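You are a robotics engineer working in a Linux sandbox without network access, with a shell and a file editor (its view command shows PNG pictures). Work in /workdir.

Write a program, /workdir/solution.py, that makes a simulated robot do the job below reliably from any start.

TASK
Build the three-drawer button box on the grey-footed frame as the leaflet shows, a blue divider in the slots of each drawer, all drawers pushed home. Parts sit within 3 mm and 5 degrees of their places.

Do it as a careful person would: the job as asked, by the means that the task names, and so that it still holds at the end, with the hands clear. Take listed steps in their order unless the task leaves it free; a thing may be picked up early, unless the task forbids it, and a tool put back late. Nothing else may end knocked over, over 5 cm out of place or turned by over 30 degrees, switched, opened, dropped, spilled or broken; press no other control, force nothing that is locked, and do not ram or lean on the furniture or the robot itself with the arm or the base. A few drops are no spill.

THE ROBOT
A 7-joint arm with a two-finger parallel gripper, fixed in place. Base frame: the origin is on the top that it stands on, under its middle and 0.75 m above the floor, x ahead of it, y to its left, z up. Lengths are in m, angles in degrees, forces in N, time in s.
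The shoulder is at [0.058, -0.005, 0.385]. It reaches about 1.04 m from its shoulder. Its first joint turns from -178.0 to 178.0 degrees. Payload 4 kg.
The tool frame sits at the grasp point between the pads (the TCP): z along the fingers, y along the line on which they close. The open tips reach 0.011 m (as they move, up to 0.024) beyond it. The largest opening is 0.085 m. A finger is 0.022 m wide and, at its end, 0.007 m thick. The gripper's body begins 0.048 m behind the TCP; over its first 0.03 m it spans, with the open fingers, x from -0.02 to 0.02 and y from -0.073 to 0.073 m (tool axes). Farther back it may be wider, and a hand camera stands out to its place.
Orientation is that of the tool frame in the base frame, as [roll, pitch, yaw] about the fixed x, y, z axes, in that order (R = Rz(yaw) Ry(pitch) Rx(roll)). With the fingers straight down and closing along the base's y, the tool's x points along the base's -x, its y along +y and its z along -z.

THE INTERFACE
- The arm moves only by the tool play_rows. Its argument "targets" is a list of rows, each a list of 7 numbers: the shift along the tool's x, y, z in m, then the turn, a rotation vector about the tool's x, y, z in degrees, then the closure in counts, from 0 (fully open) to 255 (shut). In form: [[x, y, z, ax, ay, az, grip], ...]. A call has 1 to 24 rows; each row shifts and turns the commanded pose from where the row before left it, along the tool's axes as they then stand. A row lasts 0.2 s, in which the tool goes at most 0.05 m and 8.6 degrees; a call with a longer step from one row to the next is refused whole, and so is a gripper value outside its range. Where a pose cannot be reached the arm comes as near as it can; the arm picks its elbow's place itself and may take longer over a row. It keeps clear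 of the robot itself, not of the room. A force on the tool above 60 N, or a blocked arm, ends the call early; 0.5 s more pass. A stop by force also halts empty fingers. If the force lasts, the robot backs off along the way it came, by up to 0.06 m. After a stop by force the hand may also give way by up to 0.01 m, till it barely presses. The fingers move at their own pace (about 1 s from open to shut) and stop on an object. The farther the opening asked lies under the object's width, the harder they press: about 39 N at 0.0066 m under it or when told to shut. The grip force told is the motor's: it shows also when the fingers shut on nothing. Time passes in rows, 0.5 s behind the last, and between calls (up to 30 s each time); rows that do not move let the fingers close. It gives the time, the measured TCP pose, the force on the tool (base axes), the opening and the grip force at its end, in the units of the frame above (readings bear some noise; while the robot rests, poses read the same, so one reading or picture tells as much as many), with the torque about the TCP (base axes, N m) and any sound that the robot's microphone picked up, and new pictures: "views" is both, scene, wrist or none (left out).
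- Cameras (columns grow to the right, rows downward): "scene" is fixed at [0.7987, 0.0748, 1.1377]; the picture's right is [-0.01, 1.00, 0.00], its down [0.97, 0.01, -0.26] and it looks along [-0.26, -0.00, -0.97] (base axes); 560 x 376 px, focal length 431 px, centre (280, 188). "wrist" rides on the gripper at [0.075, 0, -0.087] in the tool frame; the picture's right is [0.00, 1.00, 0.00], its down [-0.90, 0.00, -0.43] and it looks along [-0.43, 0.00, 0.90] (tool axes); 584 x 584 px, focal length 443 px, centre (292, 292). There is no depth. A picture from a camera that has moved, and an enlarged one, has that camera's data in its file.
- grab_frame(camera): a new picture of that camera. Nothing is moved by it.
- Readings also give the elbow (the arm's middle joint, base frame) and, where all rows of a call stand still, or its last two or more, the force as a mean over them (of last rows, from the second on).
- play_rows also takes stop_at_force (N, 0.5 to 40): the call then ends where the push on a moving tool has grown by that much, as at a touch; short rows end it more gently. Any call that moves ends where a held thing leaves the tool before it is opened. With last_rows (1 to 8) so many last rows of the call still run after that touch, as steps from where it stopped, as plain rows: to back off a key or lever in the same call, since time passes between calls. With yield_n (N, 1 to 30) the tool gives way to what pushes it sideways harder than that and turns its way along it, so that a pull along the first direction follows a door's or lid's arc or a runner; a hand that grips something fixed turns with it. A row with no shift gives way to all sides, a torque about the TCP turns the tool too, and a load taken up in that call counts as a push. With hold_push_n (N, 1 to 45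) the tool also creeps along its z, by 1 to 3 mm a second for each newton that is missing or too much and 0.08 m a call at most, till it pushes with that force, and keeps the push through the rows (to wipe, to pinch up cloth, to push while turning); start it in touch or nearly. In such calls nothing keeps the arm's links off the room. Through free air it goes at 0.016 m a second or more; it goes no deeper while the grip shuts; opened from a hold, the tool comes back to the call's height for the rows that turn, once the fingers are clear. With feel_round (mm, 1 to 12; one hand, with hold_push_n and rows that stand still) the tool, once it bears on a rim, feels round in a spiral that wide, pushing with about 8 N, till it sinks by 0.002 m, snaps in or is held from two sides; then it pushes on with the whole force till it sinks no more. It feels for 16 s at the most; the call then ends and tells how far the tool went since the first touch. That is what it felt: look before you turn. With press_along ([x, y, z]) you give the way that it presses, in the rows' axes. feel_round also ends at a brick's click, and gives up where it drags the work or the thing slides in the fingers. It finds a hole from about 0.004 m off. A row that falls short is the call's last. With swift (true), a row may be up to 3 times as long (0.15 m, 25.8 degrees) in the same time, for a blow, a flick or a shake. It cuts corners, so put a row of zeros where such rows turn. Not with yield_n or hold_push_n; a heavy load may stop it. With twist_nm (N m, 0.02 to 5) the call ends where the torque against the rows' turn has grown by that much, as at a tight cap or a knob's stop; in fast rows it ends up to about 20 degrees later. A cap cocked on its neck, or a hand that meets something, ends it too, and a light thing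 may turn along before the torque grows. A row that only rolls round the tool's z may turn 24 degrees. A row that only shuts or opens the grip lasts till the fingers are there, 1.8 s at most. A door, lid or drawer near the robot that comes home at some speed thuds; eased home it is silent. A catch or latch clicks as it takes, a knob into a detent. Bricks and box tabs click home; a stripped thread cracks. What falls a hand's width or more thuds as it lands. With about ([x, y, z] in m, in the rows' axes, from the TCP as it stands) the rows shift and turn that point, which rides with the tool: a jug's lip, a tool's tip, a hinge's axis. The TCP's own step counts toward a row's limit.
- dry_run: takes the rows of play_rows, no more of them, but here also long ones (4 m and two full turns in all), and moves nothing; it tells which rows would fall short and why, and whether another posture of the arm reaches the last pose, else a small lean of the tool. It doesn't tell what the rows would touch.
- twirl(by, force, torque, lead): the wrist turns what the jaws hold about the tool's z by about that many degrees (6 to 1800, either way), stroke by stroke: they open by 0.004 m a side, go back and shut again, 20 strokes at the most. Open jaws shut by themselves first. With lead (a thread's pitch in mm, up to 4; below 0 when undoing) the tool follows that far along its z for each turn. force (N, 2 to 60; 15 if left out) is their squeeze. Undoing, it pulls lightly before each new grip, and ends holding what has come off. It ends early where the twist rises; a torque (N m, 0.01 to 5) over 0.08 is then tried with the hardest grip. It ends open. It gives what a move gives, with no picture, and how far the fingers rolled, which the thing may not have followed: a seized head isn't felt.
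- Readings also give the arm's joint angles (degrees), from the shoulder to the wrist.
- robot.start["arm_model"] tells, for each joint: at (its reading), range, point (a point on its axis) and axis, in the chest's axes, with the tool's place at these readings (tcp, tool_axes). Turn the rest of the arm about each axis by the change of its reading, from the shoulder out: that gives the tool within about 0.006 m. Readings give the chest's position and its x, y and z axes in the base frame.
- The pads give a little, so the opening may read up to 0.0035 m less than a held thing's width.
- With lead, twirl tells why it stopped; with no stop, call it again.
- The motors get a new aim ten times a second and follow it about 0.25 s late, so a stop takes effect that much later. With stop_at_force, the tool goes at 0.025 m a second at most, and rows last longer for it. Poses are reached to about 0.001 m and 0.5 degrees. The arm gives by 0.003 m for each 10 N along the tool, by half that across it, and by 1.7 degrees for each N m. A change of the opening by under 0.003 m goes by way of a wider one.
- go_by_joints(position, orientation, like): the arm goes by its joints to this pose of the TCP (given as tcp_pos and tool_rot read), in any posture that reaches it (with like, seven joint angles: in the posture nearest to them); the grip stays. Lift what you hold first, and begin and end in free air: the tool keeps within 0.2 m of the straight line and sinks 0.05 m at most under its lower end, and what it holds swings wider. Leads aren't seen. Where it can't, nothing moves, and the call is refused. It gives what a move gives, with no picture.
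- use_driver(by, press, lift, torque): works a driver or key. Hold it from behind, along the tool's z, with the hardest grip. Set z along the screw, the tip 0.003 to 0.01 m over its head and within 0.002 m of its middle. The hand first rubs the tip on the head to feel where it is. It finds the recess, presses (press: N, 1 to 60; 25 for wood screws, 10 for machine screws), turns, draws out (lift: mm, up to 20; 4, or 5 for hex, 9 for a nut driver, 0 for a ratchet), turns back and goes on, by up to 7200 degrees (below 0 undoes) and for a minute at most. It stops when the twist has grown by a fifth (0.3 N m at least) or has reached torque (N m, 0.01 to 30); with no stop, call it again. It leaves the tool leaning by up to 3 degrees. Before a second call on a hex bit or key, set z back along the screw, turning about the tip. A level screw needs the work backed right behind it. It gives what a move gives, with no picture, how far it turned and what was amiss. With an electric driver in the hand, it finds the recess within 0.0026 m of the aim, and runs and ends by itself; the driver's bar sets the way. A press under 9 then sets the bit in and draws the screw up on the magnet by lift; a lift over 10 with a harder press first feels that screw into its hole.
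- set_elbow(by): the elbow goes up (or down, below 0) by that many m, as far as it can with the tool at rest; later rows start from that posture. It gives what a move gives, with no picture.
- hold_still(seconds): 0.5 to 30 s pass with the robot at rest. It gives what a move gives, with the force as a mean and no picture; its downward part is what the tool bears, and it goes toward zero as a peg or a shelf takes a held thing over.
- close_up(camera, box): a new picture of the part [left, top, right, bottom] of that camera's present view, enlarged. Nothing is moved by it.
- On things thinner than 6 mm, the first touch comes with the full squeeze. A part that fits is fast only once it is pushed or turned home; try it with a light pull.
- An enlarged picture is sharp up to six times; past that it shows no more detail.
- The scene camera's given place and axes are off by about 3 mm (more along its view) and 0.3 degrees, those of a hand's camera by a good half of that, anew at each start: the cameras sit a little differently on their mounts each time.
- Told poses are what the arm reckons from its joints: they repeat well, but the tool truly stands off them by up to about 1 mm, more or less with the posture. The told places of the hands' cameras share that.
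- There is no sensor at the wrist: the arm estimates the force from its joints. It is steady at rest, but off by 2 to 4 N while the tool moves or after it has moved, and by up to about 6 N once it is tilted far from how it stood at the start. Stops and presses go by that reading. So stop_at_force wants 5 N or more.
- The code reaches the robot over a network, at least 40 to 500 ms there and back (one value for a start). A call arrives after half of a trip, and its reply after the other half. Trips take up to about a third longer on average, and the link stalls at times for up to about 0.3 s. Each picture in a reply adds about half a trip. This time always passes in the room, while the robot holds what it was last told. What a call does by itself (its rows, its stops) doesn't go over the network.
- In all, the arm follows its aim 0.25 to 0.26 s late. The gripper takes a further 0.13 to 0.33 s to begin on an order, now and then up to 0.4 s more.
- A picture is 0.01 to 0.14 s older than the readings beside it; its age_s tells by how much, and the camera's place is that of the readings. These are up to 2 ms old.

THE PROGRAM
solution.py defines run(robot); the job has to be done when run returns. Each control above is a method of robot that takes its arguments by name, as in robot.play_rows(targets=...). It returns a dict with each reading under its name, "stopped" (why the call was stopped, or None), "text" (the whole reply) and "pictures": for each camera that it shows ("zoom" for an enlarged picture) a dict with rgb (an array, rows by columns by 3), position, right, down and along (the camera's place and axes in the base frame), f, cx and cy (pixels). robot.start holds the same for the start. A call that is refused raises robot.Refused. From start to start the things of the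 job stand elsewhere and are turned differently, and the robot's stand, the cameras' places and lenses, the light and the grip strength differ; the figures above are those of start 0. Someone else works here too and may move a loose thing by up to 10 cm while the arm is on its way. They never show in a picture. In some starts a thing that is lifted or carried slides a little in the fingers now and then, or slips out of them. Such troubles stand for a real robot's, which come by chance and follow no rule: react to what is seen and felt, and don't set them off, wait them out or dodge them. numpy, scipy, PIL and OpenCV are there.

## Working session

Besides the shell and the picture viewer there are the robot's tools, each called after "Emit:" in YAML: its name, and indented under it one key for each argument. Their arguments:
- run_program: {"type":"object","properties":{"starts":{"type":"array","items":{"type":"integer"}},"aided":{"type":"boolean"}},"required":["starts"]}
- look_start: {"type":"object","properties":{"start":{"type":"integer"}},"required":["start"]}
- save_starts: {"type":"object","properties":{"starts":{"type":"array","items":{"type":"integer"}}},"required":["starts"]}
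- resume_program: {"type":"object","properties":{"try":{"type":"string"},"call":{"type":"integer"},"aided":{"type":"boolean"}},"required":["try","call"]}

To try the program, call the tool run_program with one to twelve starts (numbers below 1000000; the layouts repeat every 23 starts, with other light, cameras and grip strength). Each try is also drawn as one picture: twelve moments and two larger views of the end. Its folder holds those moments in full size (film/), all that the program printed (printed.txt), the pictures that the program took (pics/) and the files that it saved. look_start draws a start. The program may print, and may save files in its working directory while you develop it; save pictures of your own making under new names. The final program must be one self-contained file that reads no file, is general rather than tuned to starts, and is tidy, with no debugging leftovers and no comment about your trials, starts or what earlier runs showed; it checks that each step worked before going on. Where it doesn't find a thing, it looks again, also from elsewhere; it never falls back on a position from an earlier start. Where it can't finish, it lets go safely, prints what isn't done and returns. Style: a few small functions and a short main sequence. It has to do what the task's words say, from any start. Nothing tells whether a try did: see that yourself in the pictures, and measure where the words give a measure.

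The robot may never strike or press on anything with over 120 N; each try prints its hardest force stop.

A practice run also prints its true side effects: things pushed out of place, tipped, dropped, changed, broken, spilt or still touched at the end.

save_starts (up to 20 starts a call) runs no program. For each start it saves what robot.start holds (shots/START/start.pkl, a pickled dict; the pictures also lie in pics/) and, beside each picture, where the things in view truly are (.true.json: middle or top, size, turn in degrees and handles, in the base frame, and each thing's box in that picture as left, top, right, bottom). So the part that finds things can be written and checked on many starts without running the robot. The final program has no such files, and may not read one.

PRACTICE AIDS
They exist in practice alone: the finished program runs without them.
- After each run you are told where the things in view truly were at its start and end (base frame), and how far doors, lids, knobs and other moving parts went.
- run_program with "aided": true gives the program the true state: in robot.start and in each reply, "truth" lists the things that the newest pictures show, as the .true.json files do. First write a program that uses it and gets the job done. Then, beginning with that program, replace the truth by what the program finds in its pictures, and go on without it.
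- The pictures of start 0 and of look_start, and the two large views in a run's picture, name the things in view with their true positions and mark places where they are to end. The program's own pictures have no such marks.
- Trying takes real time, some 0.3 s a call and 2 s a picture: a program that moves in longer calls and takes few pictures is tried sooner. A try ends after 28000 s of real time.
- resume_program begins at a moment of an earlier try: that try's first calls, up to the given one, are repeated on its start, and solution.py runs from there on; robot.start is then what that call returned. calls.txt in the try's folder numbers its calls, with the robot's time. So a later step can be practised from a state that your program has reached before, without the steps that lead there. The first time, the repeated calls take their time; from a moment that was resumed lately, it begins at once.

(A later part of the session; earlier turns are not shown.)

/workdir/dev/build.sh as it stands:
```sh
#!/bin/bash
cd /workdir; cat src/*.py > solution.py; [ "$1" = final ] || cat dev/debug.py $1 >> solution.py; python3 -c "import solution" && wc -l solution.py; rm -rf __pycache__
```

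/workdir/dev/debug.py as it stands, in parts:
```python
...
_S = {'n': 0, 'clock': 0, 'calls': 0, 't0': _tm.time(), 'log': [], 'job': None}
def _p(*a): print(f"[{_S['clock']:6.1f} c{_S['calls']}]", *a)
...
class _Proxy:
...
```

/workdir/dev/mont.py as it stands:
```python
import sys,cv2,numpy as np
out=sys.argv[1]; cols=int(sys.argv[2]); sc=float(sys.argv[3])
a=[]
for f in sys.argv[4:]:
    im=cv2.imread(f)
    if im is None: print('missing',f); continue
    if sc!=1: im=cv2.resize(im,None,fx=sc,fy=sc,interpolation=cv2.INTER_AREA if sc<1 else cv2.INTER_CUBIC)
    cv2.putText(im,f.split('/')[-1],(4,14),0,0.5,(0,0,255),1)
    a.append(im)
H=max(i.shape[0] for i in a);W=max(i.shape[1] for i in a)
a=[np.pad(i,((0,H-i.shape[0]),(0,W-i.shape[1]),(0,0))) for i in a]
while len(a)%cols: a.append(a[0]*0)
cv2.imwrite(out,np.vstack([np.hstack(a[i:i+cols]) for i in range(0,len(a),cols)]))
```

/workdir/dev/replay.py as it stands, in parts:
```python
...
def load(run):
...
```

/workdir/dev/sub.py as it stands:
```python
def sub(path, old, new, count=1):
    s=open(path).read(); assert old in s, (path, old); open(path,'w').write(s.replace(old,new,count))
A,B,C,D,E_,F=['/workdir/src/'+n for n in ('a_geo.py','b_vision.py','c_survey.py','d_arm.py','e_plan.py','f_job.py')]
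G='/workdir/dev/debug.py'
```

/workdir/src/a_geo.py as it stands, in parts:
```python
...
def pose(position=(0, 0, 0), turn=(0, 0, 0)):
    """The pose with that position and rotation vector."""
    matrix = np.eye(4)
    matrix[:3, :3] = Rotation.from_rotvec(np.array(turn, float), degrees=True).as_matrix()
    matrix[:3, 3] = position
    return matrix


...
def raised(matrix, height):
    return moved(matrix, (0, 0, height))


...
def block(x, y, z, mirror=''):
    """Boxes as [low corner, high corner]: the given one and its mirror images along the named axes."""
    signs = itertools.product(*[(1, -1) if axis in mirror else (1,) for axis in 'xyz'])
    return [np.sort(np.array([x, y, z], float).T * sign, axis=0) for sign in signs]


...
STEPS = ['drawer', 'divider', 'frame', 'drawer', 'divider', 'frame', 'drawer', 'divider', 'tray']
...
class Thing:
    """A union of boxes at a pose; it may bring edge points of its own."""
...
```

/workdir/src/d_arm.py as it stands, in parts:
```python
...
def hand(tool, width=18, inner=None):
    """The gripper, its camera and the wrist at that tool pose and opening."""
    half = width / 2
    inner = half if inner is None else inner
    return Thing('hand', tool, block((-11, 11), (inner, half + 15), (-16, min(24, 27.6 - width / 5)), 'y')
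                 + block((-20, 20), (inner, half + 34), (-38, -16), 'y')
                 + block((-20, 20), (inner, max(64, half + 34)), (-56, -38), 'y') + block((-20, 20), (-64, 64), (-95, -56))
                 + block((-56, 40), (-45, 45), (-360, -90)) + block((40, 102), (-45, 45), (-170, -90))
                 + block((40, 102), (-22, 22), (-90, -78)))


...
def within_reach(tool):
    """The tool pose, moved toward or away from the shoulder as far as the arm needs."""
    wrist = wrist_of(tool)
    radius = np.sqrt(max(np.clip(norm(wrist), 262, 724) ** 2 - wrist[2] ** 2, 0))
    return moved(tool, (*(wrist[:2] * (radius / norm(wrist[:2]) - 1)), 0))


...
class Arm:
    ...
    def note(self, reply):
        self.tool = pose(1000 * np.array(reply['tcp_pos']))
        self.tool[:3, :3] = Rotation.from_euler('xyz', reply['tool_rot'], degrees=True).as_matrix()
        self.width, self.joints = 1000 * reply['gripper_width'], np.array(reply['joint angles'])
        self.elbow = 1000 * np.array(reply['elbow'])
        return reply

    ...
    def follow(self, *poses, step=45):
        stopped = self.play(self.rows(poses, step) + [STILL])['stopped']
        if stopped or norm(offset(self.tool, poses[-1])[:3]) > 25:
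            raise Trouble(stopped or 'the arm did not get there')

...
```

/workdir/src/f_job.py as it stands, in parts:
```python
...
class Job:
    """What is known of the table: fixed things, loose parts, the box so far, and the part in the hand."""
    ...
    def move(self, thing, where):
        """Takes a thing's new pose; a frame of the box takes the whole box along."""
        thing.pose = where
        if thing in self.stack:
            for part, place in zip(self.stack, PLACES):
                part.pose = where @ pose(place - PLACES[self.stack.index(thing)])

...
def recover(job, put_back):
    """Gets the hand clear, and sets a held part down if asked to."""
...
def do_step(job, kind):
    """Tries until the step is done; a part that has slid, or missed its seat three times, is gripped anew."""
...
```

```bash
cd /workdir && python3 - <<'EOF'
exec(open('dev/sub.py').read())
sub(D, "block((40, 102), (-22, 22), (-90, -78))", "block((40, 102), (-22, 22), (-170, -78))")
EOF
for r in 023_start10 023_start14; do echo == $r; grep -B8 -A12 "did not close" runs/$r/printed.txt | cut -c1-220; done
```

```text
== 023_start10
[ 128.6 c61]    v20 refresh drawer share 0.91 n 348 d [-0.3  0.9 -0.1] [-0.04, -0.04, -0.0] [381.1  93.2  11.3] yaw 18.13 tilt -0.03,0.05
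[ 128.6 c61]    check error divider 0.1 [-0.1 -0.  -0.1] [-0.  0. -0.]
[ 128.6 c61] attempt 2 frame
[ 128.6 c61] fetch frame [ 444.  -123.8    0. ] yaw 54.17 tilt 0.00,0.00 at [ 0.  58.5 40. ] down [ 0. -0. -1.] roll 0 w 3 cost 1.1 joints [ 14.6  32.9  -0.9 136.6   0.7  10.8 -88.2]
[ 138.6 c65]    elbow [-20.0, 37.0, -7.4, 119.6, 11.4, 23.9, 42.9]
[ 142.3 c68]    v21 sight frame share 0.94 n 325 d [-0.6  0.3 -0.3] [-0.0, -0.14, 0.37] [ 443.4 -124.2   -0.3] yaw 54.54 tilt 0.14,-0.00
[ 142.3 c68]    fetch error frame 1.3 [-0.6  0.3 -0.3] [-0.  -0.1  0.4]
[ 147.6 c70]    ease 47 left [ 0.4 -0.1  0.4] [ 0.2 -0.1  0.2] F [0.3, 0.1, 0.2]
Step 3: the fingers did not close on the frame as they should
[ 149.1 c71] recover put_back False w 0.0
[ 151.6 c73] attempt 2 frame
[ 151.6 c73] survey {'frame': 1}
[ 155.9 c77]    v23 identify frame share 0.93 surplus 115 blue 0.00 n 249 [ 353.2 -160.4   -0.6] yaw 59.23 tilt 0.01,-0.05
[ 155.9 c77]    v23 identify frame share 0.93 surplus 115 blue 0.00 n 249 [ 353.2 -160.4   -0.6] yaw 59.23 tilt 0.01,-0.05
[ 155.9 c77] fetch frame [ 353.2 -160.4    0. ] yaw 59.23 tilt 0.00,0.00 at [58.  0. 40.] down [-0. -0. -1.] roll 0 w 3 cost 1.1 joints [-26.8  27.9 -15.  122.5  13.1  31.1  56.9]
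[ 166.2 c81]    v24 sight frame share 0.86 n 346 d [-0.3  0.1 -0.2] [-0.05, 0.1, -0.03] [ 353.  -160.6   -0.2] yaw 59.21 tilt -0.10,-0.05
[ 166.2 c81]    fetch error frame 0.5 [-0.3  0.1 -0.2] [-0.   0.1 -0. ]
[ 171.4 c83]    ease 48 left [-0.2 -0.1  0.5] [ 0.1 -0.1 -0.2] F [0.2, -0.5, 0.8]
[ 173.8 c85]    v25 fetch frame share 0.88 n 121 d [ 0.  -0.1  0. ] [-0.15, 0.0, -0.15] [ 353.4 -160.3   -0.4] yaw 59.45 tilt -0.05,-0.05
[ 173.8 c85]    v25 fetch frame share 0.82 n 120 d [-0.  -0.   0.5] [0.02, 0.03, 0.03] [ 353.4 -160.3   -0.9] yaw 59.42 tilt -0.03,-0.08
[ 175.5 c86] insert frame pull 0 misses 0 w 4.0 joints [-17.4  45.3   2.6 127.3 -16.1   7.5   4.5]
== 023_start14
[ 117.2 c63]    v21 sight divider share 0.98 n 111 d [ 0.8  0.4 -1.1] [-0.02, 0.03, -0.03] [254.  291.7  13. ] yaw 76.34 tilt 0.07,0.11
[ 117.2 c63]    v21 refresh drawer share 0.94 n 340 d [-0.3  0.1 -0.1] [-0.01, 0.01, -0.07] [253.2 291.3  11.2] yaw -103.60 tilt -0.09,-0.12
[ 117.2 c63]    check error divider 0.5 [ 0.2 -0.5 -0. ] [ 0.  0. -0.]
[ 117.2 c63] attempt 2 frame
[ 117.2 c63] fetch frame [440.3 237.5  -1.9] yaw -14.63 tilt -0.25,0.00 at [-58.   0.  40.] down [-0.  0. -1.] roll 0 w 3 cost 1.1 joints [ 49.4  33.8  -4.6 133.7  11.9  12.4 101.5]
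[ 125.3 c67]    v22 sight frame share 0.99 n 321 d [-0.5  0.4  1.4] [0.19, 0.03, 0.15] [440.  238.   -0.5] yaw -14.48 tilt -0.28,0.19
[ 125.3 c67]    fetch error frame 1.7 [-0.5  0.4  1.4] [0.2 0.  0.1]
[ 130.3 c69]    ease 47 left [ 0.1 -0.2 -0.2] [-0.2 -0.1  0.1] F [-1.0, -0.8, 0.7]
Step 3: the fingers did not close on the frame as they should
[ 131.5 c70] recover put_back False w 0.0
[ 133.9 c72] attempt 2 frame
[ 133.9 c72] survey {'frame': 1}
[ 138.0 c76]    v24 identify frame share 0.98 surplus 159 blue 0.00 n 311 [406.8 298.   -0.4] yaw -16.04 tilt -0.11,0.02
[ 138.0 c76]    v24 identify frame share 0.98 surplus 159 blue 0.00 n 311 [406.8 298.   -0.4] yaw -16.04 tilt -0.11,0.03
[ 138.0 c76] fetch frame [406.8 298.    0. ] yaw -16.04 tilt -0.00,0.00 at [ 0.  58.5 40. ] down [ 0.  0. -1.] roll 0 w 3 cost 1.1 joints [ 48.9  32.5  16.4 111.8 -15.2  37.8  52.7]
[ 148.2 c80]    v25 sight frame share 0.97 n 328 d [-0.1 -0.4 -0.7] [0.01, 0.3, 0.03] [406.6 297.7  -0.7] yaw -16.01 tilt -0.30,0.01
[ 148.2 c80]    fetch error frame 1.2 [-0.1 -0.4 -0.7] [0.  0.3 0. ]
[ 153.1 c82]    ease 47 left [-0.7  0.1 -0.9] [ 0.1  0.  -0.1] F [0.4, 0.8, 1.7]
[ 155.3 c84]    v26 fetch frame share 0.78 n 115 d [-0.  0. -0.] [0.52, -0.0, -0.16] [406.3 297.6  -0.4] yaw -16.04 tilt -0.30,-0.42
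[ 155.3 c84]    v26 fetch frame share 1.00 n 116 d [-0.5  0.1  0. ] [-0.33, -0.06, 0.01] [406.9 297.7  -0.7] yaw -16.05 tilt -0.24,-0.09
[ 156.9 c85] insert frame pull 0 misses 0 w 2.9 joints [ 40.2  53.8  -5.8  93.9   8.   32.7 113.5]
```

```bash
cd /workdir && grep -A200 "attempt 6 drawer" runs/024_start22/printed.txt | head -90 | cut -c1-220
```

```text
[ 343.5 c176] attempt 6 drawer
[ 343.5 c176] fetch drawer [454.3 748.1   0. ] yaw -48.96 tilt -0.00,0.00 at [-27.  -56.5  52.3] down [-0.2  0.5 -0.9] roll 10 w 3 cost 13.7 joints [68.5 38.2  1.7 90.7 10.3 79.3 19. ]
[ 355.0 c181]    v44 sight drawer share 0.63 n 417 d [ 1.3 -6.7  0.6] [-0.27, -0.02, -0.3] [450.  742.7   0.6] yaw -49.26 tilt 0.02,-0.27
[ 355.0 c181]    v44 fallen drawer share 0.90 surplus 171 blue 0.00 mid [441.1 738.4  19.7] low -1.8 up [-0.0, -0.0, 1.0]
[ 355.0 c181]    fetch error drawer 8.0 [-1.3 -7.3 -1.8] [-0.   0.  -0.3]
[ 361.8 c184]    ease 36 left [ 0.3 -0.4 -0.2] [ 0.2 -0.  -0.2] F [-1.1, 2.4, 1.9]
[ 364.6 c186]    v45 fetch drawer share 0.84 n 169 d [ 0.  -0.1  0. ] [-0.54, 0.0, 0.23] [451.5 747.5   7.9] yaw -49.20 tilt 0.11,9.12
[ 364.6 c186]    v45 fetch drawer share 0.90 n 162 d [0.6 0.2 0.2] [0.04, -0.46, -0.16] [451.5 747.6   7.3] yaw -49.00 tilt -0.33,9.23
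[ 366.4 c187] insert drawer pull 30 misses 0 w 2.8 joints [ 58.3  78.8   9.3  35.8 -44.1  55.1 -81.7]
[ 382.6 c194]    v46 in_hand drawer share 0.84 n 146 d [1.3 0.  0.5] [0.29, -2.86, -0.06] SLID 
[ 382.6 c194]    v46 sight frame share 0.90 n 71 d [-0.7 -3.6 -1.7] [-0.0, -0.1, -0.44] [244.4 263.9 106.2] yaw -179.92 tilt 0.04,0.27
[ 387.7 c197]    v47 in_hand drawer share 0.89 n 146 d [ 0.  0. -0.] [-0.13, -0.0, -0.06]  
[ 402.9 c202]    ease 64 left [-0.  -0.1 -2.4] [0.3 0.1 0.1] F [-2.6, 0.3, 4.7]
[ 403.8 c203]    v48 in_hand drawer share 0.94 n 144 d [ 0.  0. -0.] [0.09, -0.0, 0.03]  
[ 403.8 c203]    insert error drawer 1.6 [-0.3  0.5  1.1] [-0.2  0.1  0.1]
[ 403.8 c203] let_go [244.7 264.4 111.3] yaw -179.79 tilt -0.05,0.05 joints [ 78.2  32.7   1.9 128.1  64.4  27.9  43.3] ideal [ 76.9  33.1   0.  127.2   0.   13.5 103.2]
[ 410.8 c207]    v49 sight drawer share 0.73 n 357 d [-0.9 -0.2  0.3] [-0.29, 0.11, -0.16] [245.7 264.6 111.6] yaw -179.94 tilt -0.15,-0.24
[ 410.8 c207]    v49 fallen drawer share 0.63 surplus 61 blue 0.00 mid [244.7 273.8 132.4] low 110.9 up [-0.0, 0.0, 1.0]
[ 410.8 c207]    v49 refresh frame share 0.72 n 249 d [0.1 1.7 0.7] [0.04, -0.07, -0.21] [244.3 262.2 106.9] yaw 179.87 tilt 0.12,0.30
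[ 410.8 c207]    check error drawer 2.6 [-1.4 -1.4  0.7] [-0.5  0.3  0.2]
Step 7: the drawer is not in its place
[ 410.8 c207] recover put_back False w 18.1
[ 412.8 c208] attempt 6 drawer
[ 412.8 c208] fetch drawer [245.7 264.6 111.6] yaw -179.94 tilt -0.15,-0.24 at [ 37.  -56.5  44. ] down [ 0.  0. -1.] roll 0 w 3 cost 3.1 joints [ 75.7  18.3  -9.7 134.3  53.1  38.2  49.6]
[ 425.6 c214]    v50 sight drawer share 0.79 n 313 d [ 2.   1.2 -0.7] [0.11, -0.24, -0.01] [243.7 263.4 111. ] yaw -179.95 tilt 0.08,-0.13
[ 425.6 c214]    v50 fallen drawer share 0.75 surplus 88 blue 0.00 mid [243.7 272.4 132.5] low 111.0 up [0.0, -0.0, 1.0]
[ 425.6 c214]    fetch error drawer 2.5 [ 2.   1.2 -0.7] [ 0.1 -0.2 -0. ]
[ 431.4 c216]    ease 49 left [0.2 0.4 0.8] [-0.2  0.1  0.1] F [-0.2, 1.1, 0.9]
[ 434.0 c218]    v51 fetch drawer share 0.83 n 171 d [-0.  -0.2 -0. ] [-0.47, -0.0, 0.03] [243.7 262.8 111.6] yaw -179.93 tilt 0.08,0.27
[ 434.0 c218]    v51 fetch drawer share 0.90 n 195 d [-0.4 -0.   0.4] [-0.07, -0.12, -0.04] [243.2 262.8 111.2] yaw -179.89 tilt 0.21,0.34
[ 435.8 c219] insert drawer pull 30 misses 1 w 2.8 joints [ 77.4  28.   16.7 123.2 -16.1  30.5 -48.6]
[ 440.6 c222]    v52 in_hand drawer share 0.89 n 177 d [0.  0.1 0. ] [0.1, 0.0, -0.0]  
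[ 440.6 c222]    v52 sight frame share 0.94 n 100 d [ 1.6  0.6 -1.6] [0.09, -0.02, 0.17] [242.7 261.6 105.3] yaw -179.96 tilt 0.14,0.40
[ 445.6 c225]    v53 in_hand drawer share 0.95 n 177 d [ 0. -0.  0.] [0.01, 0.0, 0.0]  
[ 460.4 c230]    ease 61 left [ 0.2 -0.1 -2.7] [ 0.  -0.  -0.1] F [0.8, 3.3, 4.9]
[ 461.4 c231]    v54 in_hand drawer share 1.00 n 177 d [ 0. -0. -0.] [0.01, 0.0, -0.17]  
[ 461.4 c231]    insert error drawer 1.9 [0.1 0.7 1.7] [0. 0. 0.]
[ 461.4 c231] let_go [242.6 261.9 111. ] yaw -179.92 tilt 0.11,0.42 joints [ 74.4  30.7  12.4 124.  -14.4  26.6 -50.8] ideal [ 65.4  31.    0.  122.7   0.   26.3 -65.5]
[ 468.2 c235]    v55 sight drawer share 0.87 n 312 d [-0.3 -0.1 -0.1] [-0.3, -0.06, -0.01] [242.9 262.  110.9] yaw -179.94 tilt 0.16,0.12
[ 468.2 c235]    v55 refresh frame share 0.73 n 230 d [0.7 1.2 0.3] [0.01, 0.0, -0.11] [242.  260.3 105.6] yaw 179.92 tilt 0.14,0.41
[ 468.2 c235]    check error drawer 1.5 [-0.8 -0.6  1. ] [-0.1 -0.   0.2]
[ 468.2 c235] attempt 7 divider
[ 468.2 c235] fetch divider [250.5 694.    6. ] yaw 90.76 tilt 0.00,0.00 at [ 0.   3.6 43. ] down [ 0.3  0.  -1. ] roll 0 w 3 cost 5.6 joints [ 67.5  20.   16.6 124.   -9.2  37.3 -44.6]
[ 482.1 c241]    v56 sight divider share 0.99 n 152 d [-8.3 -1.9 -3.1] [-0.13, 0.22, -1.06] [252.5 685.8   2.9] yaw 89.70 tilt -0.22,-0.13
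[ 482.1 c241]    fetch error divider 9.9 [-8.3 -1.9 -3.1] [-0.1  0.2 -1.1]
Step 8: the divider lies otherwise than it seemed
[ 482.1 c241] recover put_back False w 18.1
[ 483.7 c242] attempt 7 divider
[ 483.7 c242] fetch divider [252.5 685.8   2.9] yaw 89.70 tilt -0.22,-0.13 at [ 0.   3.6 50. ] down [ 0.3 -0.  -1. ] roll 0 w 3 cost 5.7 joints [ 73.3  66.4 -18.4  55.4  36.7  61.7  81.7]
[ 488.3 c245]    v57 sight divider share 0.99 n 171 d [-0.5  0.2  1.3] [-0.0, -0.08, 0.05] [252.3 685.2   4.2] yaw 89.75 tilt -0.15,-0.13
[ 488.3 c245]    fetch error divider 1.4 [-0.5  0.2  1.3] [-0.  -0.1  0.1]
[ 494.3 c248]    ease 36 left [ 0.  -0.8  0. ] [-0.1 -0.   0. ] F [-0.5, 0.5, 1.3]
[ 497.5 c250] insert divider pull 0 misses 0 w 2.8 joints [ 76.1  75.9 -18.2  37.9  35.5  68.3  85.5]
[ 506.0 c254]    v58 in_hand divider share 0.93 n 144 d [-0. -0.  0.] [-0.11, -0.0, 0.04]  [136.5   nan 205. ]
[ 506.0 c254]    v58 sight frame share 0.90 n 176 d [-1.3 -0.1  1.9] [-0.1, -0.03, 0.2] [243.3 260.5 107.5] yaw -179.88 tilt 0.16,0.31
[ 506.0 c254]    v58 refresh drawer share 0.94 n 254 d [-0.7 -0.1 -0.3] [0.03, 0.04, -0.12] [244.  261.6 111.3] yaw -179.99 tilt 0.12,0.34
[ 510.7 c257]    v59 in_hand divider share 0.92 n 141 d [-0.  0.  0.] [0.14, -0.0, -0.02]  [136.5   nan 205. ]
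[ 510.7 c257]    v59 refresh drawer share 0.88 n 332 d [-0.1 -0.2 -0.1] [-0.02, 0.02, -0.05] [244.1 261.8 111.1] yaw 179.96 tilt 0.10,0.32
[ 522.0 c262]    ease 47 left [-0.5 -0.1 -0.2] [-0.  -0.2 -0.1] F [0.5, 2.0, 2.1]
[ 523.0 c263]    v60 in_hand divider share 0.93 n 105 d [-0.  -0.1 -0. ] [-0.31, -0.0, 0.04]  [204.5   nan 213. ]
[ 523.0 c263]    insert error divider 1.2 [ 0.7 -0.5 -0.7] [ 0.2 -0.3 -0.1]
[ 523.0 c263] let_go [244.8 261.3 113.4] yaw -0.10 tilt 0.19,-0.13 joints [ 58.3  34.1  -4.5 115.9  13.4  44.5  16.7] ideal [ 61.9  34.3   0.  115.    0.   44.1  28. ]
[ 529.4 c267]    v61 sight divider share 0.98 n 115 d [ 2.5 -1.1 -1.2] [-0.01, 0.05, -0.08] [247.3 260.2 112.2] yaw -0.19 tilt 0.14,-0.14
[ 529.4 c267]    v61 refresh drawer share 0.73 n 203 d [-1.9  0.8  0.2] [0.01, 0.04, -0.2] [246.  261.  111.3] yaw 179.76 tilt 0.07,0.33
[ 529.4 c267]    check error divider 2.8 [ 1.3 -0.8 -2.1] [ 0.2 -0.2  0. ]
Step 8: the divider is not in its place
[ 529.4 c267] recover put_back False w 18.1
[ 531.1 c268] attempt 7 divider
[ 531.1 c268] fetch divider [247.3 260.2 112.2] yaw -0.19 tilt 0.14,-0.14 at [ 0.  0. 41.] down [ 0. -0. -1.] roll 0 w 3 cost 1.6 joints [ 67.5  19.1 -10.7 116.    7.5  60.3   7.2]
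[ 536.4 c271]    v62 sight divider share 0.83 n 106 d [-3.5 -5.8 -0.4] [0.01, -0.0, -0.04] [243.7 254.4 111.8] yaw -0.23 tilt 0.14,-0.12
[ 536.4 c271]    v62 fallen divider share 0.73 surplus 18 blue 0.50 mid [248.4 230.3 142.5] low 91.1 up [-0.07, -0.69, 0.72]
[ 536.4 c271]    fetch error divider 6.9 [-3.5 -5.8 -0.4] [ 0. -0. -0.]
[ 541.9 c273]    ease 48 left [ 0.3 -1.1  0.9] [-0.2 -0.  -0.2] F [0.1, 1.3, 1.3]
[ 544.9 c275] insert divider pull 0 misses 1 w 2.8 joints [ 49.   25.5  -6.6 129.2   6.7  25.7  28.8]
[ 549.7 c278]    v63 in_hand divider share 0.96 n 141 d [ 8.2 -0.  -2. ] [-0.2, -0.49, 0.05] SLID [137.5 537.5 157. ]
[ 549.7 c278]    v63 sight frame share 0.92 n 189 d [ 0.3 -0.  -0.4] [0.03, -0.06, -0.01] [242.9 260.5 107.1] yaw -179.89 tilt 0.22,0.34
[ 549.7 c278]    v63 refresh drawer share 0.88 n 263 d [-0.1 -0.3 -0.2] [0.01, -0.0, -0.05] [243.1 261.9 111. ] yaw -179.94 tilt 0.22,0.35
[ 554.1 c281]    v64 in_hand divider share 0.92 n 145 d [-0.  0.  0.] [-0.26, -0.0, 0.02]  [136.5 537.5 157. ]
[ 554.1 c281]    v64 refresh drawer share 0.88 n 299 d [-0.  -0.7  0. ] [-0.02, -0.02, 0.04] [243.1 262.6 111. ] yaw -179.90 tilt 0.24,0.33
[ 565.5 c286]    ease 47 left [ 0.1 -1.1 -0.9] [ 0.   0.1 -0.1] F [0.3, 1.2, 5.5]
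[ 566.4 c287]    v65 in_hand divider share 0.93 n 116 d [ 0. -0.  0.] [-0.1, -0.0, 0.05]  [155.5 538.5 164. ]
[ 566.4 c287]    insert error divider 0.2 [-0.1 -0.  -0.1] [-0.1 -0.1 -0.1]
[ 566.4 c287] let_go [243.  262.6 113.9] yaw -0.02 tilt -0.14,-0.42 joints [ 49.2  28.9  -5.7 129.8   5.6  21.9  30.7] ideal [ 54.   29.    0.  129.    0.   22.3  36.1]
[ 573.5 c291]    v66 sight divider share 0.98 n 128 d [-0.2 -0.4 -0.8] [-0.01, -0.02, 0.12] [242.9 262.2 113.1] yaw 0.10 tilt -0.12,-0.43
[ 573.5 c291]    v66 refresh drawer share 0.86 n 249 d [-0.1  0.1 -0.3] [-0.03, -0.02, -0.15] [243.2 262.5 110.7] yaw 179.95 tilt 0.26,0.30
[ 573.5 c291]    check error divider 0.4 [-0.3 -0.1 -0.1] [0.  0.1 0.1]
[ 573.5 c291] attempt 8 tray
[ 573.5 c291] fetch tray [ 241.  -153.5   -0.1] yaw -158.48 tilt 0.34,0.70 at [-3.6 58.5 34. ] down [-0.2 -0.1 -1. ] roll 0 w 3 cost 2.6 joints [ 35.1  22.   -8.4 111.6   3.5  47.2  44.9]
[ 581.5 c294]    v67 sight tray share 0.86 n 283 d [-2.1 -3.8 -0.1] [-0.49, -0.11, -0.09] [ 241.5 -149.2   -0.3] yaw -158.57 tilt 0.45,0.22
[ 581.5 c294]    fetch error tray 4.5 [-2.1 -3.8 -0.1] [-0.5 -0.1 -0.1]
```

```bash
cd /workdir && python3 dev/mont.py /tmp/m117.png 2 0.9 runs/024_start22/v049.jpg runs/024_start22/v055.jpg runs/024_start22/v061.jpg runs/024_start22/v062.jpg; grep -B14 -A22 "not in its place" runs/024_start21/printed.txt | cut -c1-220
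```

```text
[ 361.1 c200]    ease 48 left [-0.1 -0.6  0.4] [ 0.1  0.4 -0. ] F [-0.5, -0.5, 0.2]
[ 364.0 c202] insert divider pull 0 misses 0 w 2.9 joints [ 68.5  53.2  -9.1 112.6  19.7  46.6  -4. ]
[ 375.6 c207]    v51 in_hand divider share 0.74 n 140 d [0.  0.1 0. ] [-0.59, 0.0, -0.17]  [250.5   nan 259. ]
[ 375.6 c207]    v51 sight frame share 0.92 n 248 d [-0.5 -0.9  0.4] [-0.17, 0.05, -0.06] [577.6 238.8 108.5] yaw 172.80 tilt -0.01,-0.20
[ 375.6 c207]    v51 refresh drawer share 0.82 n 246 d [-0.6  0.1 -0.1] [-0.04, -0.01, -0.05] [578.3 239.7 112.4] yaw 172.75 tilt 0.01,-0.24
[ 379.5 c210]    v52 in_hand divider share 0.70 n 151 d [0.  0.3 0. ] [0.56, 0.0, -0.13]  [251.5   nan 260. ]
[ 379.5 c210]    v52 refresh drawer share 0.84 n 209 d [-0.2  0.1 -0.1] [0.03, -0.01, -0.01] [578.5 239.6 112.3] yaw 172.74 tilt 0.02,-0.21
[ 389.7 c215]    ease 43 left [-0.2  0.2 -2.2] [0.2 0.1 0.3] F [-0.8, -0.5, 2.9]
[ 390.6 c216]    v53 in_hand divider share 0.97 n 102 d [-0.   0.2 -0. ] [0.08, -0.0, 0.06]  [nan nan nan]
[ 390.6 c216]    insert error divider 1.5 [-0.1 -0.8  1.1] [ 0.1 -0.   0.2]
[ 390.6 c216] let_go [578.2 238.8 116.4] yaw -7.02 tilt -0.01,0.27 joints [ 17.3  47.5  19.9  96.6 -62.9  52.  -54.3] ideal [   5.5   46.7    0.    95.5    0.    30.6 -102.7]
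[ 396.9 c220]    v54 sight divider share 0.94 n 150 d [ 0.3  3.4 -1.1] [-0.0, 0.13, -0.49] [578.9 242.2 115.3] yaw -7.51 tilt -0.14,0.27
[ 396.9 c220]    v54 refresh drawer share 0.64 n 175 d [-1.2 -1.3  0.1] [-0.05, -0.04, 1.13] [579.9 240.7 112.4] yaw 173.87 tilt 0.05,-0.26
[ 396.9 c220]    check error divider 2.7 [0.2 2.6 0. ] [ 0.1  0.1 -0.2]
Step 8: the divider is not in its place
[ 396.9 c220] recover put_back False w 18.0
[ 398.2 c221] attempt 7 divider
[ 398.2 c221] fetch divider [578.9 242.2 115.3] yaw -7.51 tilt -0.14,0.27 at [ 0.  0. 41.] down [-0.  0. -1.] roll 0 w 3 cost 1.5 joints [ 14.6  49.5  24.3  68.8 -52.6  71.  -74.6]
[ 409.9 c227]    v55 sight divider share 0.93 n 120 d [-0.6 -3.9 -0.9] [-0.01, 0.04, 0.32] [577.8 238.4 114.4] yaw -7.19 tilt -0.18,0.26
[ 409.9 c227]    fetch error divider 4.1 [-0.6 -3.9 -0.9] [-0.   0.   0.3]
[ 415.0 c229]    ease 47 left [-0.1 -0.7 -0.6] [-0.1 -0.1 -0.1] F [0.4, -1.6, 1.4]
[ 417.9 c231] insert divider pull 0 misses 1 w 2.9 joints [24.  48.1 -0.7 76.8  0.  55.2 58.2]
[ 429.2 c236]    elbow [33.9, 43.4, 22.0, 76.9, -22.4, 62.2, -97.0]
[ 432.5 c239]    v56 in_hand divider share 0.79 n 218 d [ 0.9  0.  -0.9] [-0.12, -0.48, 0.11] SLID [166.5 550.5 195. ]
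[ 432.5 c239]    v56 sight frame share 0.84 n 254 d [ 0.   0.7 -0.4] [0.21, 0.13, -0.13] [577.5 238.2 108.1] yaw 172.68 tilt -0.14,0.01
[ 432.5 c239]    v56 refresh drawer share 0.87 n 257 d [ 0.5 -0.2 -0.1] [-0.04, -0.01, -0.12] [577.2 239.4 112. ] yaw 172.56 tilt -0.13,-0.03
[ 436.5 c242]    v57 in_hand divider share 0.85 n 159 d [ 0.  -0.1  0. ] [-0.07, -0.0, -0.07]  [166.5 550.5 194. ]
[ 436.5 c242]    v57 refresh drawer share 0.88 n 206 d [ 0.2  0.  -0. ] [-0.02, -0.05, 0.07] [577.  239.4 112. ] yaw 172.63 tilt -0.08,-0.06
[ 446.9 c247]    ease 47 left [-0.4  0.1 -1.6] [-0.4  0.2  0.3] F [-0.1, -0.3, 2.6]
[ 447.8 c248]    v58 in_hand divider share 0.78 n 163 d [0.  0.1 0. ] [0.11, 0.0, 0.09]  [195.5 550.5 204. ]
[ 447.8 c248]    insert error divider 1.2 [-0.7  0.6  0.6] [-0.2  0.5  0.2]
[ 447.8 c248] let_go [577.6 238.7 115.5] yaw 172.87 tilt -0.61,-0.22 joints [  38.3   50.9   24.8   79.1  -22.7   54.5 -105.5] ideal [  25.5   49.9    0.    77.5    0.    52.3 -122.5]
[ 453.9 c252]    v59 sight divider share 0.99 n 119 d [-0.3 -0.4 -1.5] [-0.0, 0.04, 0.05] [578.  239.  114.1] yaw 172.91 tilt -0.65,-0.22
[ 453.9 c252]    v59 refresh drawer share 0.87 n 222 d [-0.7 -0.1 -0. ] [-0.02, -0.03, 0.24] [577.7 239.4 111.9] yaw 172.87 tilt -0.05,-0.08
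[ 453.9 c252]    check error divider 1.1 [-0.3  0.3 -0.9] [-0.1  0.6  0. ]
[ 453.9 c252] attempt 8 tray
[ 453.9 c252] fetch tray [967.3 207.7   0. ] yaw 42.59 tilt 0.00,0.00 at [-29.9  58.5  32.7] down [ 0.5  0.5 -0.7] roll 0 w 3 cost 6.8 joints [  30.6   61.2   26.    35.2  -21.9   86.5 -112.9]
```

View /tmp/m117.png

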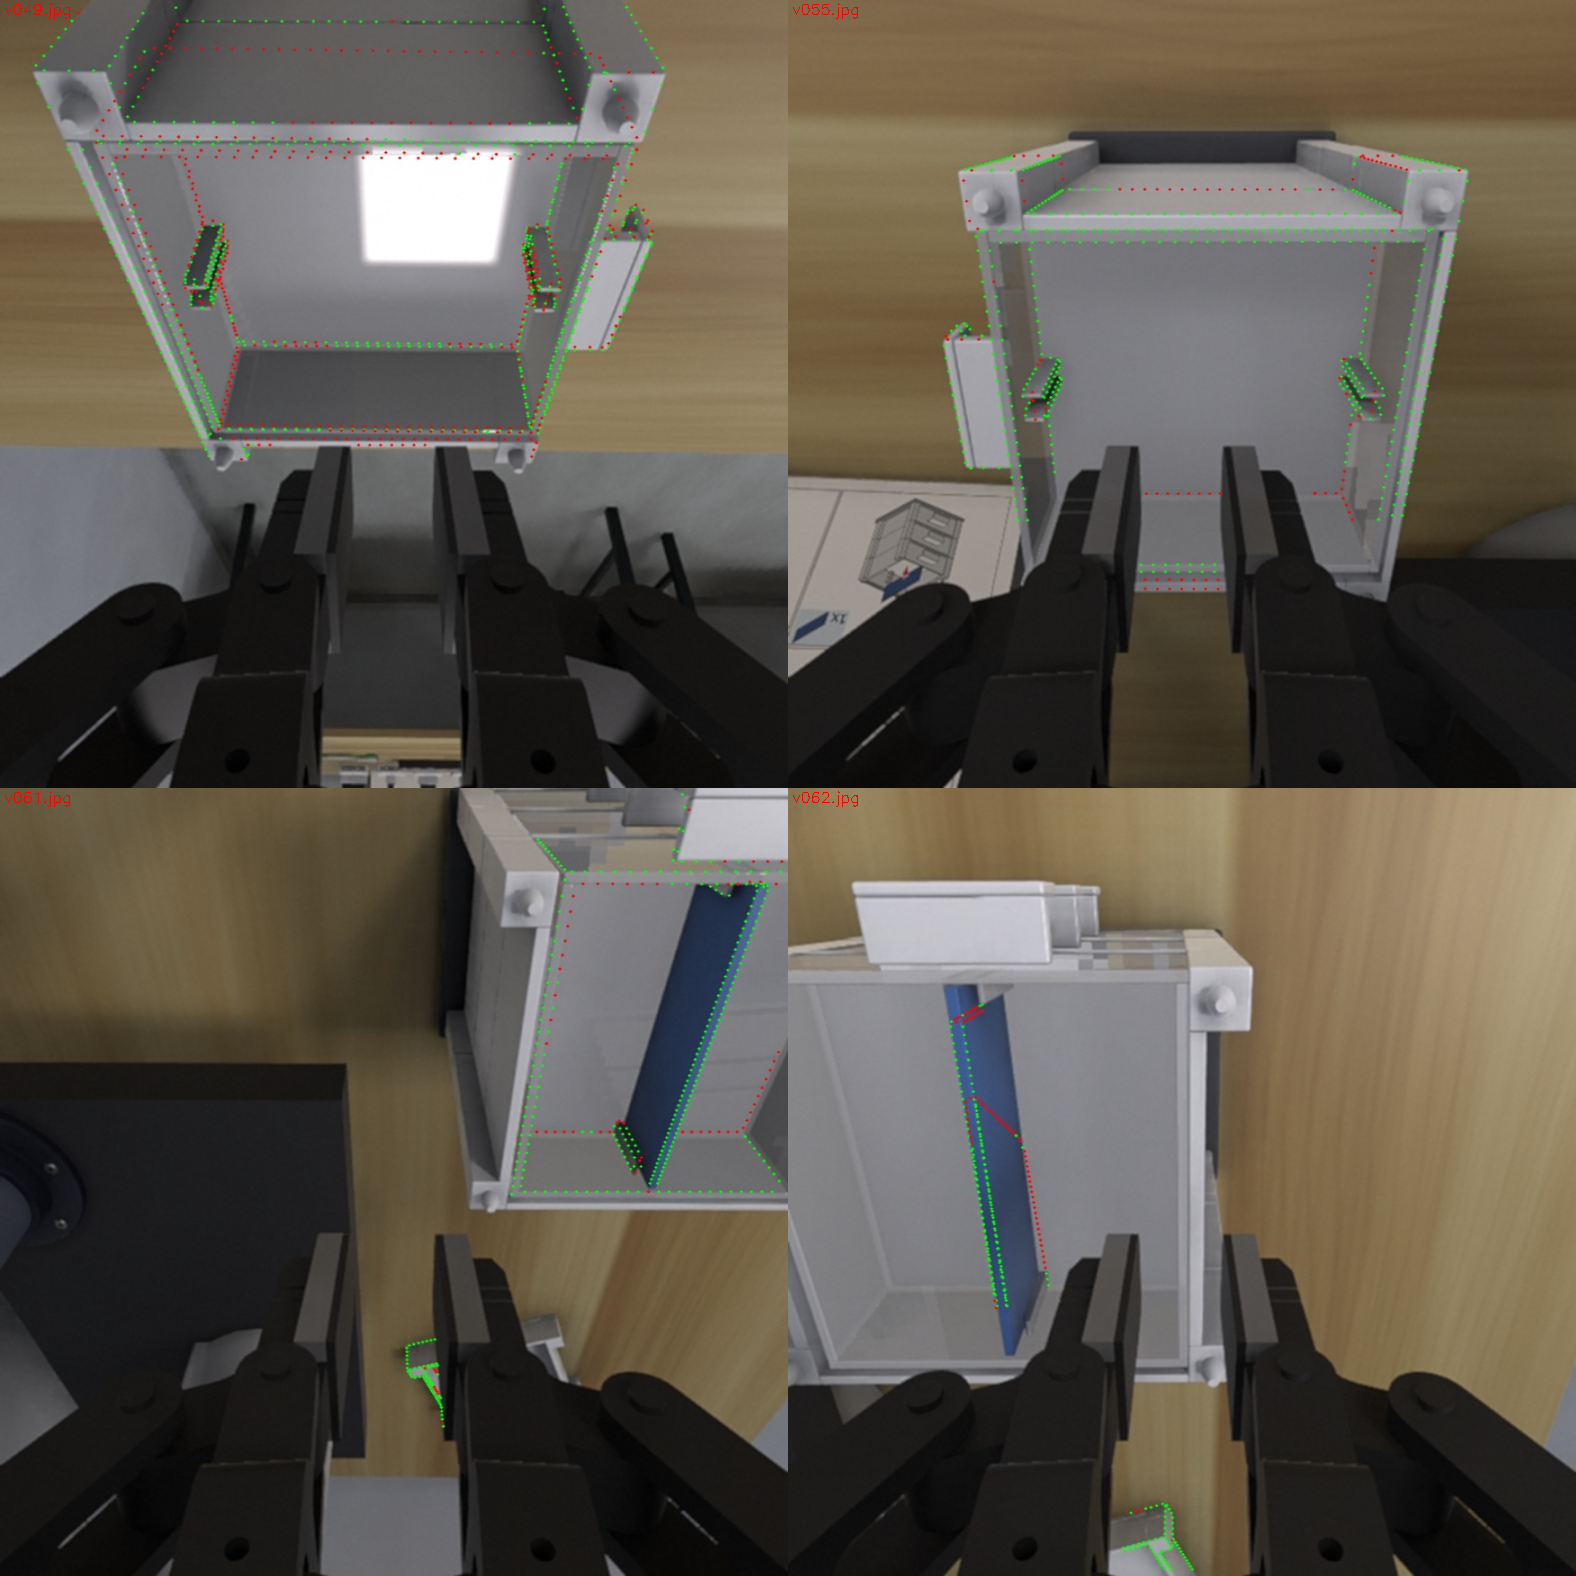

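```bash
cd /workdir && cat dev/x1.py; echo ------; cat dev/x2.py; echo -----; ls runs/018_start5 | head -30; ls runs/018_start5/*.pkl runs/018_start13/*.pkl; grep -B6 -A25 "left the tool" runs/018_start5/printed.txt | cut -c1-200 | head -90
```

```text
def run(robot):
    r=_Proxy(robot)
    def go(dz,n=1,views=None):
        kw={'views':views} if views else {}
        q=r.play_rows(targets=[[0,0,dz/1000/n,0,0,0,255]]*n+[[0,0,0,0,0,0,255]]*3,**kw)
        print(q['tcp_pos'],q['tool_rot'],q['force'],q['ft_torque'],q['gripper_width'],q['stopped']); return q
    go(0)
    go(8,3)
    for k in range(22): q=go(2,1,'wrist' if k in (3,8,12,21) else None)
    print(q['text'])
------
def run(robot):
    r=_Proxy(robot); arm=Arm.__new__(Arm); arm.robot=r; arm.closure=255; arm.note(robot.start)
    def rep(tag,q):
        w=wrist_of(arm.tool); e=1000*np.array(q['elbow'])-SHOULDER; lat=np.cross(w[:2]/norm(w[:2]),e[:2])
        _p(tag,arm.tool[:3,3],'J',arm.joints,'ideal',posture(arm.tool)[[0,6]],'elbow',e+SHOULDER,f'lat {lat:.0f}')
        return lat
    rep('start',robot.start)
    goal=pose((340.2,213.7,275)); goal[:3,:3]=Rotation.from_euler('xyz',[-179.1,-26.0,-50.7],degrees=True).as_matrix()
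    path=[within_reach(raised(p,max(0,275-p[2,3]))) for p in route(arm.tool,goal)]
    arm.follow(path[0])
    for i in range(0,len(path),5):
        q=arm.play(arm.rows(path[i:i+5],45)); lat=rep('chunk',q)
        if abs(lat)>60:
            before=arm.tool; q=arm.note(r.set_elbow(by=0.3)); rep('  elbow',q); print('     tool moved',offset(before,arm.tool)); print(q['text'].split('\n')[-3:])
    for k in range(4):
        q=arm.play([np.array([0,0,2.,0,0,0])*(1-2*(k%2))]*10); rep('small',q)
    q=arm.play([STILL]*10); rep('still',q)
    before=arm.tool; q=arm.note(r.set_elbow(by=0.3)); rep('  elbow',q); print('     tool moved',offset(before,arm.tool)); print(q['text'].split('\n')[-3:])
    q=arm.play([STILL]*10); rep('still',q)
    q=arm.play([np.array([0,0,2.,0,0,0])]*10); rep('small',q)
    q=arm.play([np.array([0,0,-2.,0,0,0])]*10,stop_at_force=8); rep('small',q)
-----
calls.txt
film
film.png
log.pkl
pics
printed.txt
solution.py
v001.jpg
v002.jpg
v003.jpg
v004.jpg
v005.jpg
v006.jpg
v007.jpg
v008.jpg
v009.jpg
v010.jpg
v011.jpg
v012.jpg
v013.jpg
v014.jpg
v015.jpg
v016.jpg
v017.jpg
v018.jpg
v019.jpg
v020.jpg
v021.jpg
v022.jpg
v023.jpg
runs/018_start13/log.pkl
runs/018_start5/log.pkl
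[ 164.9 c81] fetch drawer [521.4 249.2] at [-37.  -56.5  44. ] lean 0 roll 0 joints [  0.7  27.9  -1.  118.1 -17.7  44.4 -40.9]
[ 171.4 c84]    v35 sight drawer share 0.93 n 375 d [ 0.9 -0.3  0.7] [0.18, -0.06, -0.05] [521.  248.3  -1. ] yaw -97.74 tilt -0.25,-0.02
[ 176.2 c86]    ease 35 left [ 0.4  0.  -0.7] [-0.1 -0.1 -0.1] F [0.8, -4.8, 0.2]
[ 178.2 c88]    v36 fetch drawer share 0.78 n 164 d [-0.  -0.2 -0. ] [0.19, 0.0, 0.26] [521.4 248.8  -0.7] yaw -98.06 tilt -0.15,0.29
[ 178.2 c88]    v36 fetch drawer share 0.93 n 197 d [ 1.5  0.  -0. ] [-0.23, -0.09, -0.02] [521.1 247.4  -0.9] yaw -98.04 tilt -0.24,0.07
[ 179.8 c89] insert drawer pull 30 misses 0 w 2.7 joints [  47.1   53.8   18.9   95.5  -27.1   35.2 -110.8]
[ 184.2 c90]    STOP stopped in row 17: the held thing left the tool; the command [-0.7, -1.7, 0.2] [0.4015, 0.1961, 0.1958] [28.6, 29.3, 0.3, 112.3, -2.7, 39.8, -41.0]
[ 184.2 c90]    TEXT ['heard: thud']
Step 4: stopped in row 17: the held thing left the tool; the commanded pose is now the measured one
[ 186.4 c92] survey {'drawer': 1}
[ 189.9 c95]    v38 identify drawer share 0.92 n 401 [494.8 247.2  -0.6] yaw -38.68 tilt -0.25,0.26
[ 189.9 c95] fetch drawer [494.8 247.2] at [ 37.  -56.5  44. ] lean 0 roll 0 joints [ 28.9  16.8   0.6 100.2  -2.   64.5 -42.2]
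[ 200.6 c98]    v39 sight drawer share 0.91 n 405 d [-0.4 -0.3 -0.7] [0.07, 0.14, -0.04] [494.3 247.3  -0.7] yaw -38.72 tilt -0.14,0.07
[ 205.8 c100]    ease 48 left [ 0.2 -0.1  0.2] [0.1 0.1 0. ] F [-1.8, -1.1, -0.7]
[ 208.4 c102]    v40 fetch drawer share 0.67 n 108 d [-0.   0.1  0. ] [0.24, 0.0, 0.11] [494.4 247.2  -0.5] yaw -38.81 tilt -0.14,0.24
[ 208.4 c102]    v40 fetch drawer share 0.86 n 94 d [ 0.2 -0.   0.4] [-0.02, -0.48, -0.06] [494.2 247.3  -0.7] yaw -38.76 tilt -0.63,0.22
[ 210.0 c103] insert drawer pull 30 misses 0 w 2.7 joints [ 25.6  50.2   4.5 103.3  -7.8  26.9 -54.4]
[ 215.8 c105]    v41 in_hand drawer share 0.95 n 86 d [ 0.  -0.1  0. ] [-0.25, -0.0, -0.02]  
[ 215.8 c105]    v41 sight frame share 0.91 n 235 d [-0.1  0.6 -0.1] [0.13, 0.15, -0.09] [360.3 122.2  57.3] yaw 36.80 tilt -0.04,0.41
[ 219.2 c107]    v42 in_hand drawer share 0.98 n 86 d [ 0. -0.  0.] [0.04, -0.0, -0.01]  
[ 219.2 c107]    v42 refresh frame share 0.82 n 111 d [-0.  -0.1 -0. ] [-0.02, 0.03, 0.32] [360.3 122.1  57.3] yaw 37.12 tilt -0.06,0.39
[ 233.1 c112]    ease 60 left [-1.1  0.4 -1.6] [0.2 0.1 0.1] F [1.3, -3.8, 3.7]
[ 233.9 c113]    v43 in_hand drawer share 0.92 n 33 d [0. 0. 0.] [-0.08, 0.0, 0.1]  
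[ 233.9 c113]    insert error drawer 1.0 [ 0.7 -0.3  0.3] [-0.3  0.1 -0. ]
[ 233.9 c113] let_go joints [  8.3  40.   -8.8 119.9  15.2  20.9   7.9] ideal [ 15.5  39.6   0.  119.5   0.   20.6  21.7]
[ 239.4 c116]    v44 sight drawer share 0.82 n 372 d [ 0.2 -0.1 -0.5] [0.09, -0.23, 0.13] [361.9 121.5  61.2] yaw 37.19 tilt 0.10,0.21
[ 239.4 c116]    v44 refresh frame share 0.87 n 208 d [ 0.4 -0.3 -0.3] [0.01, 0.0, 0.13] [360.8 122.1  57. ] yaw 37.25 tilt -0.07,0.40
[ 239.4 c116]    check error drawer 0.5 [ 0.4 -0.   0.1] [-0.  -0.1 -0.1]
[ 239.4 c116] fetch divider [630.  354.8] at [ 0.  0. 41.] lean 0 roll 0 joints [ 10.7  26.7 -12.1 128.6  12.2  25.5   4.7]
[ 247.3 c119]    v45 sight divider share 1.00 n 157 d [-0.8 -6.4 -0.8] [-0.03, -0.04, -0.01] [633.9 349.6   5.2] yaw 44.99 tilt 0.04,-0.03
[ 252.2 c121]    ease 35 left [-0.3  0.2 -0.1] [-0.2  0.3  0.3] F [1.1, -1.9, -0.5]
[ 254.7 c123]    v46 fetch divider share 0.99 n 109 d [-0.  0. -0.] [-0.1, 0.0, 0.07] [633.4 350.6   5.3] yaw 45.23 tilt -0.10,0.47
[ 256.3 c124] insert divider pull 0 misses 0 w 2.7 joints [ 21.2  74.1 -31.1  46.9  32.8  65.7  89.7]
[ 259.1 c125]    STOP stopped in row 9: the held thing left the tool; the commande [-0.7, -2.4, -1.8] [0.5644, 0.2922, 0.1866] [14.2, 53.6, -34.3, 72.7, 32.5, 63.0, 80.4]
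Step 5: stopped in row 9: the held thing left the tool; the commanded pose is now the measured one
[ 261.6 c127] survey {'divider': 1}
[ 265.0 c130]    v48 identify divider share 0.56 n 217 [660.8 377.4   6.5] yaw 46.16 tilt 0.06,0.01
[ 266.7 c132]    v50 identify divider share 0.42 n 157 [660.6 385.2   6. ] yaw -138.85 tilt -0.02,0.01
[ 266.7 c133]    v51 identify divider share 0.29 n 218 [143.7 248.4   5.9] yaw 46.97 tilt 0.00,-0.01
[ 266.7 c133] park (0, 25)
[ 274.8 c136]    v52 find_leaflet leaflet share 0.97 n 94 d [9.2 6.9 3.3] [0.0, -0.43, 0.77] [362.7 329.3  -0.6] yaw 35.88 tilt -0.01,-28.64
[ 274.8 c137]    v53 identify divider share 0.43 n 158 [660.6 385.2   6. ] yaw 41.14 tilt 0.02,-0.01
[ 274.8 c138]    v54 identify divider share 0.29 n 218 [144.4 247.8   5.9] yaw -133.09 tilt -0.00,0.01
[ 277.3 c139] park (-50, 35)
[ 277.3 c140] REFUSED go_by_joints it found no way there; nothing moved
[ 281.2 c142]    v56 find_leaflet leaflet share 0.97 n 94 d [9.2 6.9 3.3] [0.0, -0.43, 0.77] [362.7 329.3  -0.6] yaw 35.88 tilt -0.02,-28.64
[ 281.2 c143]    v57 identify divider share 0.41 n 158 [660.6 385.2   6. ] yaw 41.17 tilt 0.02,0.00
[ 281.2 c144]    v58 identify divider share 0.32 n 218 [144.7 247.6   6. ] yaw -133.18 tilt 0.03,0.01
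[ 283.6 c145] park (50, 35)
[ 288.4 c147]    v60 find_leaflet leaflet share 0.97 n 94 d [9.2 6.9 3.3] [0.0, -0.43, 0.77] [362.7 329.3  -0.6] yaw 35.88 tilt -0.02,-28.64
[ 288.4 c148]    v61 identify divider share 0.45 n 154 [657.7 385.6   6. ] yaw -133.13 tilt 0.04,0.00
[ 288.4 c149]    v62 identify divider share 0.32 n 218 [146.5 246.    6. ] yaw -133.51 tilt 0.00,0.00
[ 290.7 c151]    v64 identify divider share 0.43 n 147 [661.7 378.6   5.7] yaw 45.02 tilt 0.14,0.03
[ 290.7 c152]    v65 identify divider share 0.00 n 8 [284.7 271.9   6. ] yaw 132.11 tilt 0.00,0.00
[ 290.7 c152] park (0, 55)
[ 295.5 c154]    v66 find_leaflet leaflet share 0.97 n 94 d [9.2 6.9 3.3] [0.01, -0.43, 0.77] [362.7 329.3  -0.6] yaw 35.89 tilt -0.01,-28.64
[ 295.5 c155]    v67 identify divider share 0.41 n 141 [657.6 385.8   6. ] yaw -133.12 tilt 0.03,0.01
[ 295.5 c156]    v68 identify divider share 0.32 n 218 [145.  247.6   6. ] yaw -133.51 tilt 0.01,0.00
[ 297.9 c158]    v70 identify divider share 0.00 n 89 [569.1 179.1   6. ] yaw -43.90 tilt 0.00,0.00
[ 297.9 c158] park (0, 0)
```

```bash
cd /workdir && cat > dev/xr.py <<'EOF'

# ---- practice only: goes on from a resumed moment
import json as _js
def run(robot):
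    spec = _js.load(open('/workdir/dev/resume.json'))
    first = _pk.load(open(f"/workdir/runs/{spec['run']}/log.pkl", 'rb'))[0]
    r = _Proxy(robot); now = robot.start; r.start = first
    job = Job(r); job.arm.note(now); job.arm.closure = spec.get('closure', 255); _S['job'] = job; _S['last'] = now
    if 'state' in spec:
        st, _, job.arm.closure, _, _ = _pk.load(open(f"/workdir/runs/{spec['run']}/state{spec['state']}.pkl", 'rb'))
        st.update(loose=[Thing(*t) for t in st['loose']], stack=[Thing(*t) for t in st['stack']], fixed={k: Thing(*t) for k, t in st['fixed'].items()}, dropped=st['dropped'] and Thing(*st['dropped']))
        vars(job).update(st)
    else:
        x, y, yaw = spec['base']
        job.stack = [Thing(k, pose()) for k in ['base', *STEPS[:spec['done']]]]; job.box_seen = True
        job.move(job.stack[0], pose((x, y, 8), (0, 0, yaw)))
        x, y, yaw = spec['rack']; job.fixed['rack'] = Thing('rack', pose((x, y, 0), (0, 0, yaw)))
    try:
        if 'pre' in spec: exec(spec['pre'], globals(), {'job': job, 'arm': job.arm})
        recover(job, False)
        for kind in STEPS[job.done:spec.get('until', 9)]:
            if not do_step(job, kind): print('Not done'); break
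        job.arm.follow(within_reach(raised(job.arm.tool, 100)))
    finally:
        _p('END real', round(_tm.time() - _S['t0']), 'done', job.done)
        _pk.dump((first, _S['log']), open('log.pkl', 'wb'))
EOF
echo '{"run":"018_start5","done":4,"base":[360.8,122.1,37.25],"rack":[634,349,45],"until":5}' > dev/resume.json; dev/build.sh dev/xr.py; sed -n 120,130p runs/018_start5/calls.txt | cut -c1-150
```

```text
1430 solution.py
120 249.8 s play_rows
121 252.2 s play_rows
122 253.8 s play_rows
123 254.7 s play_rows
124 256.3 s play_rows
125 259.1 s play_rows
126 260.5 s play_rows
127 261.6 s play_rows
128 264.2 s play_rows
129 265.0 s play_rows
130 265.3 s close_up
```

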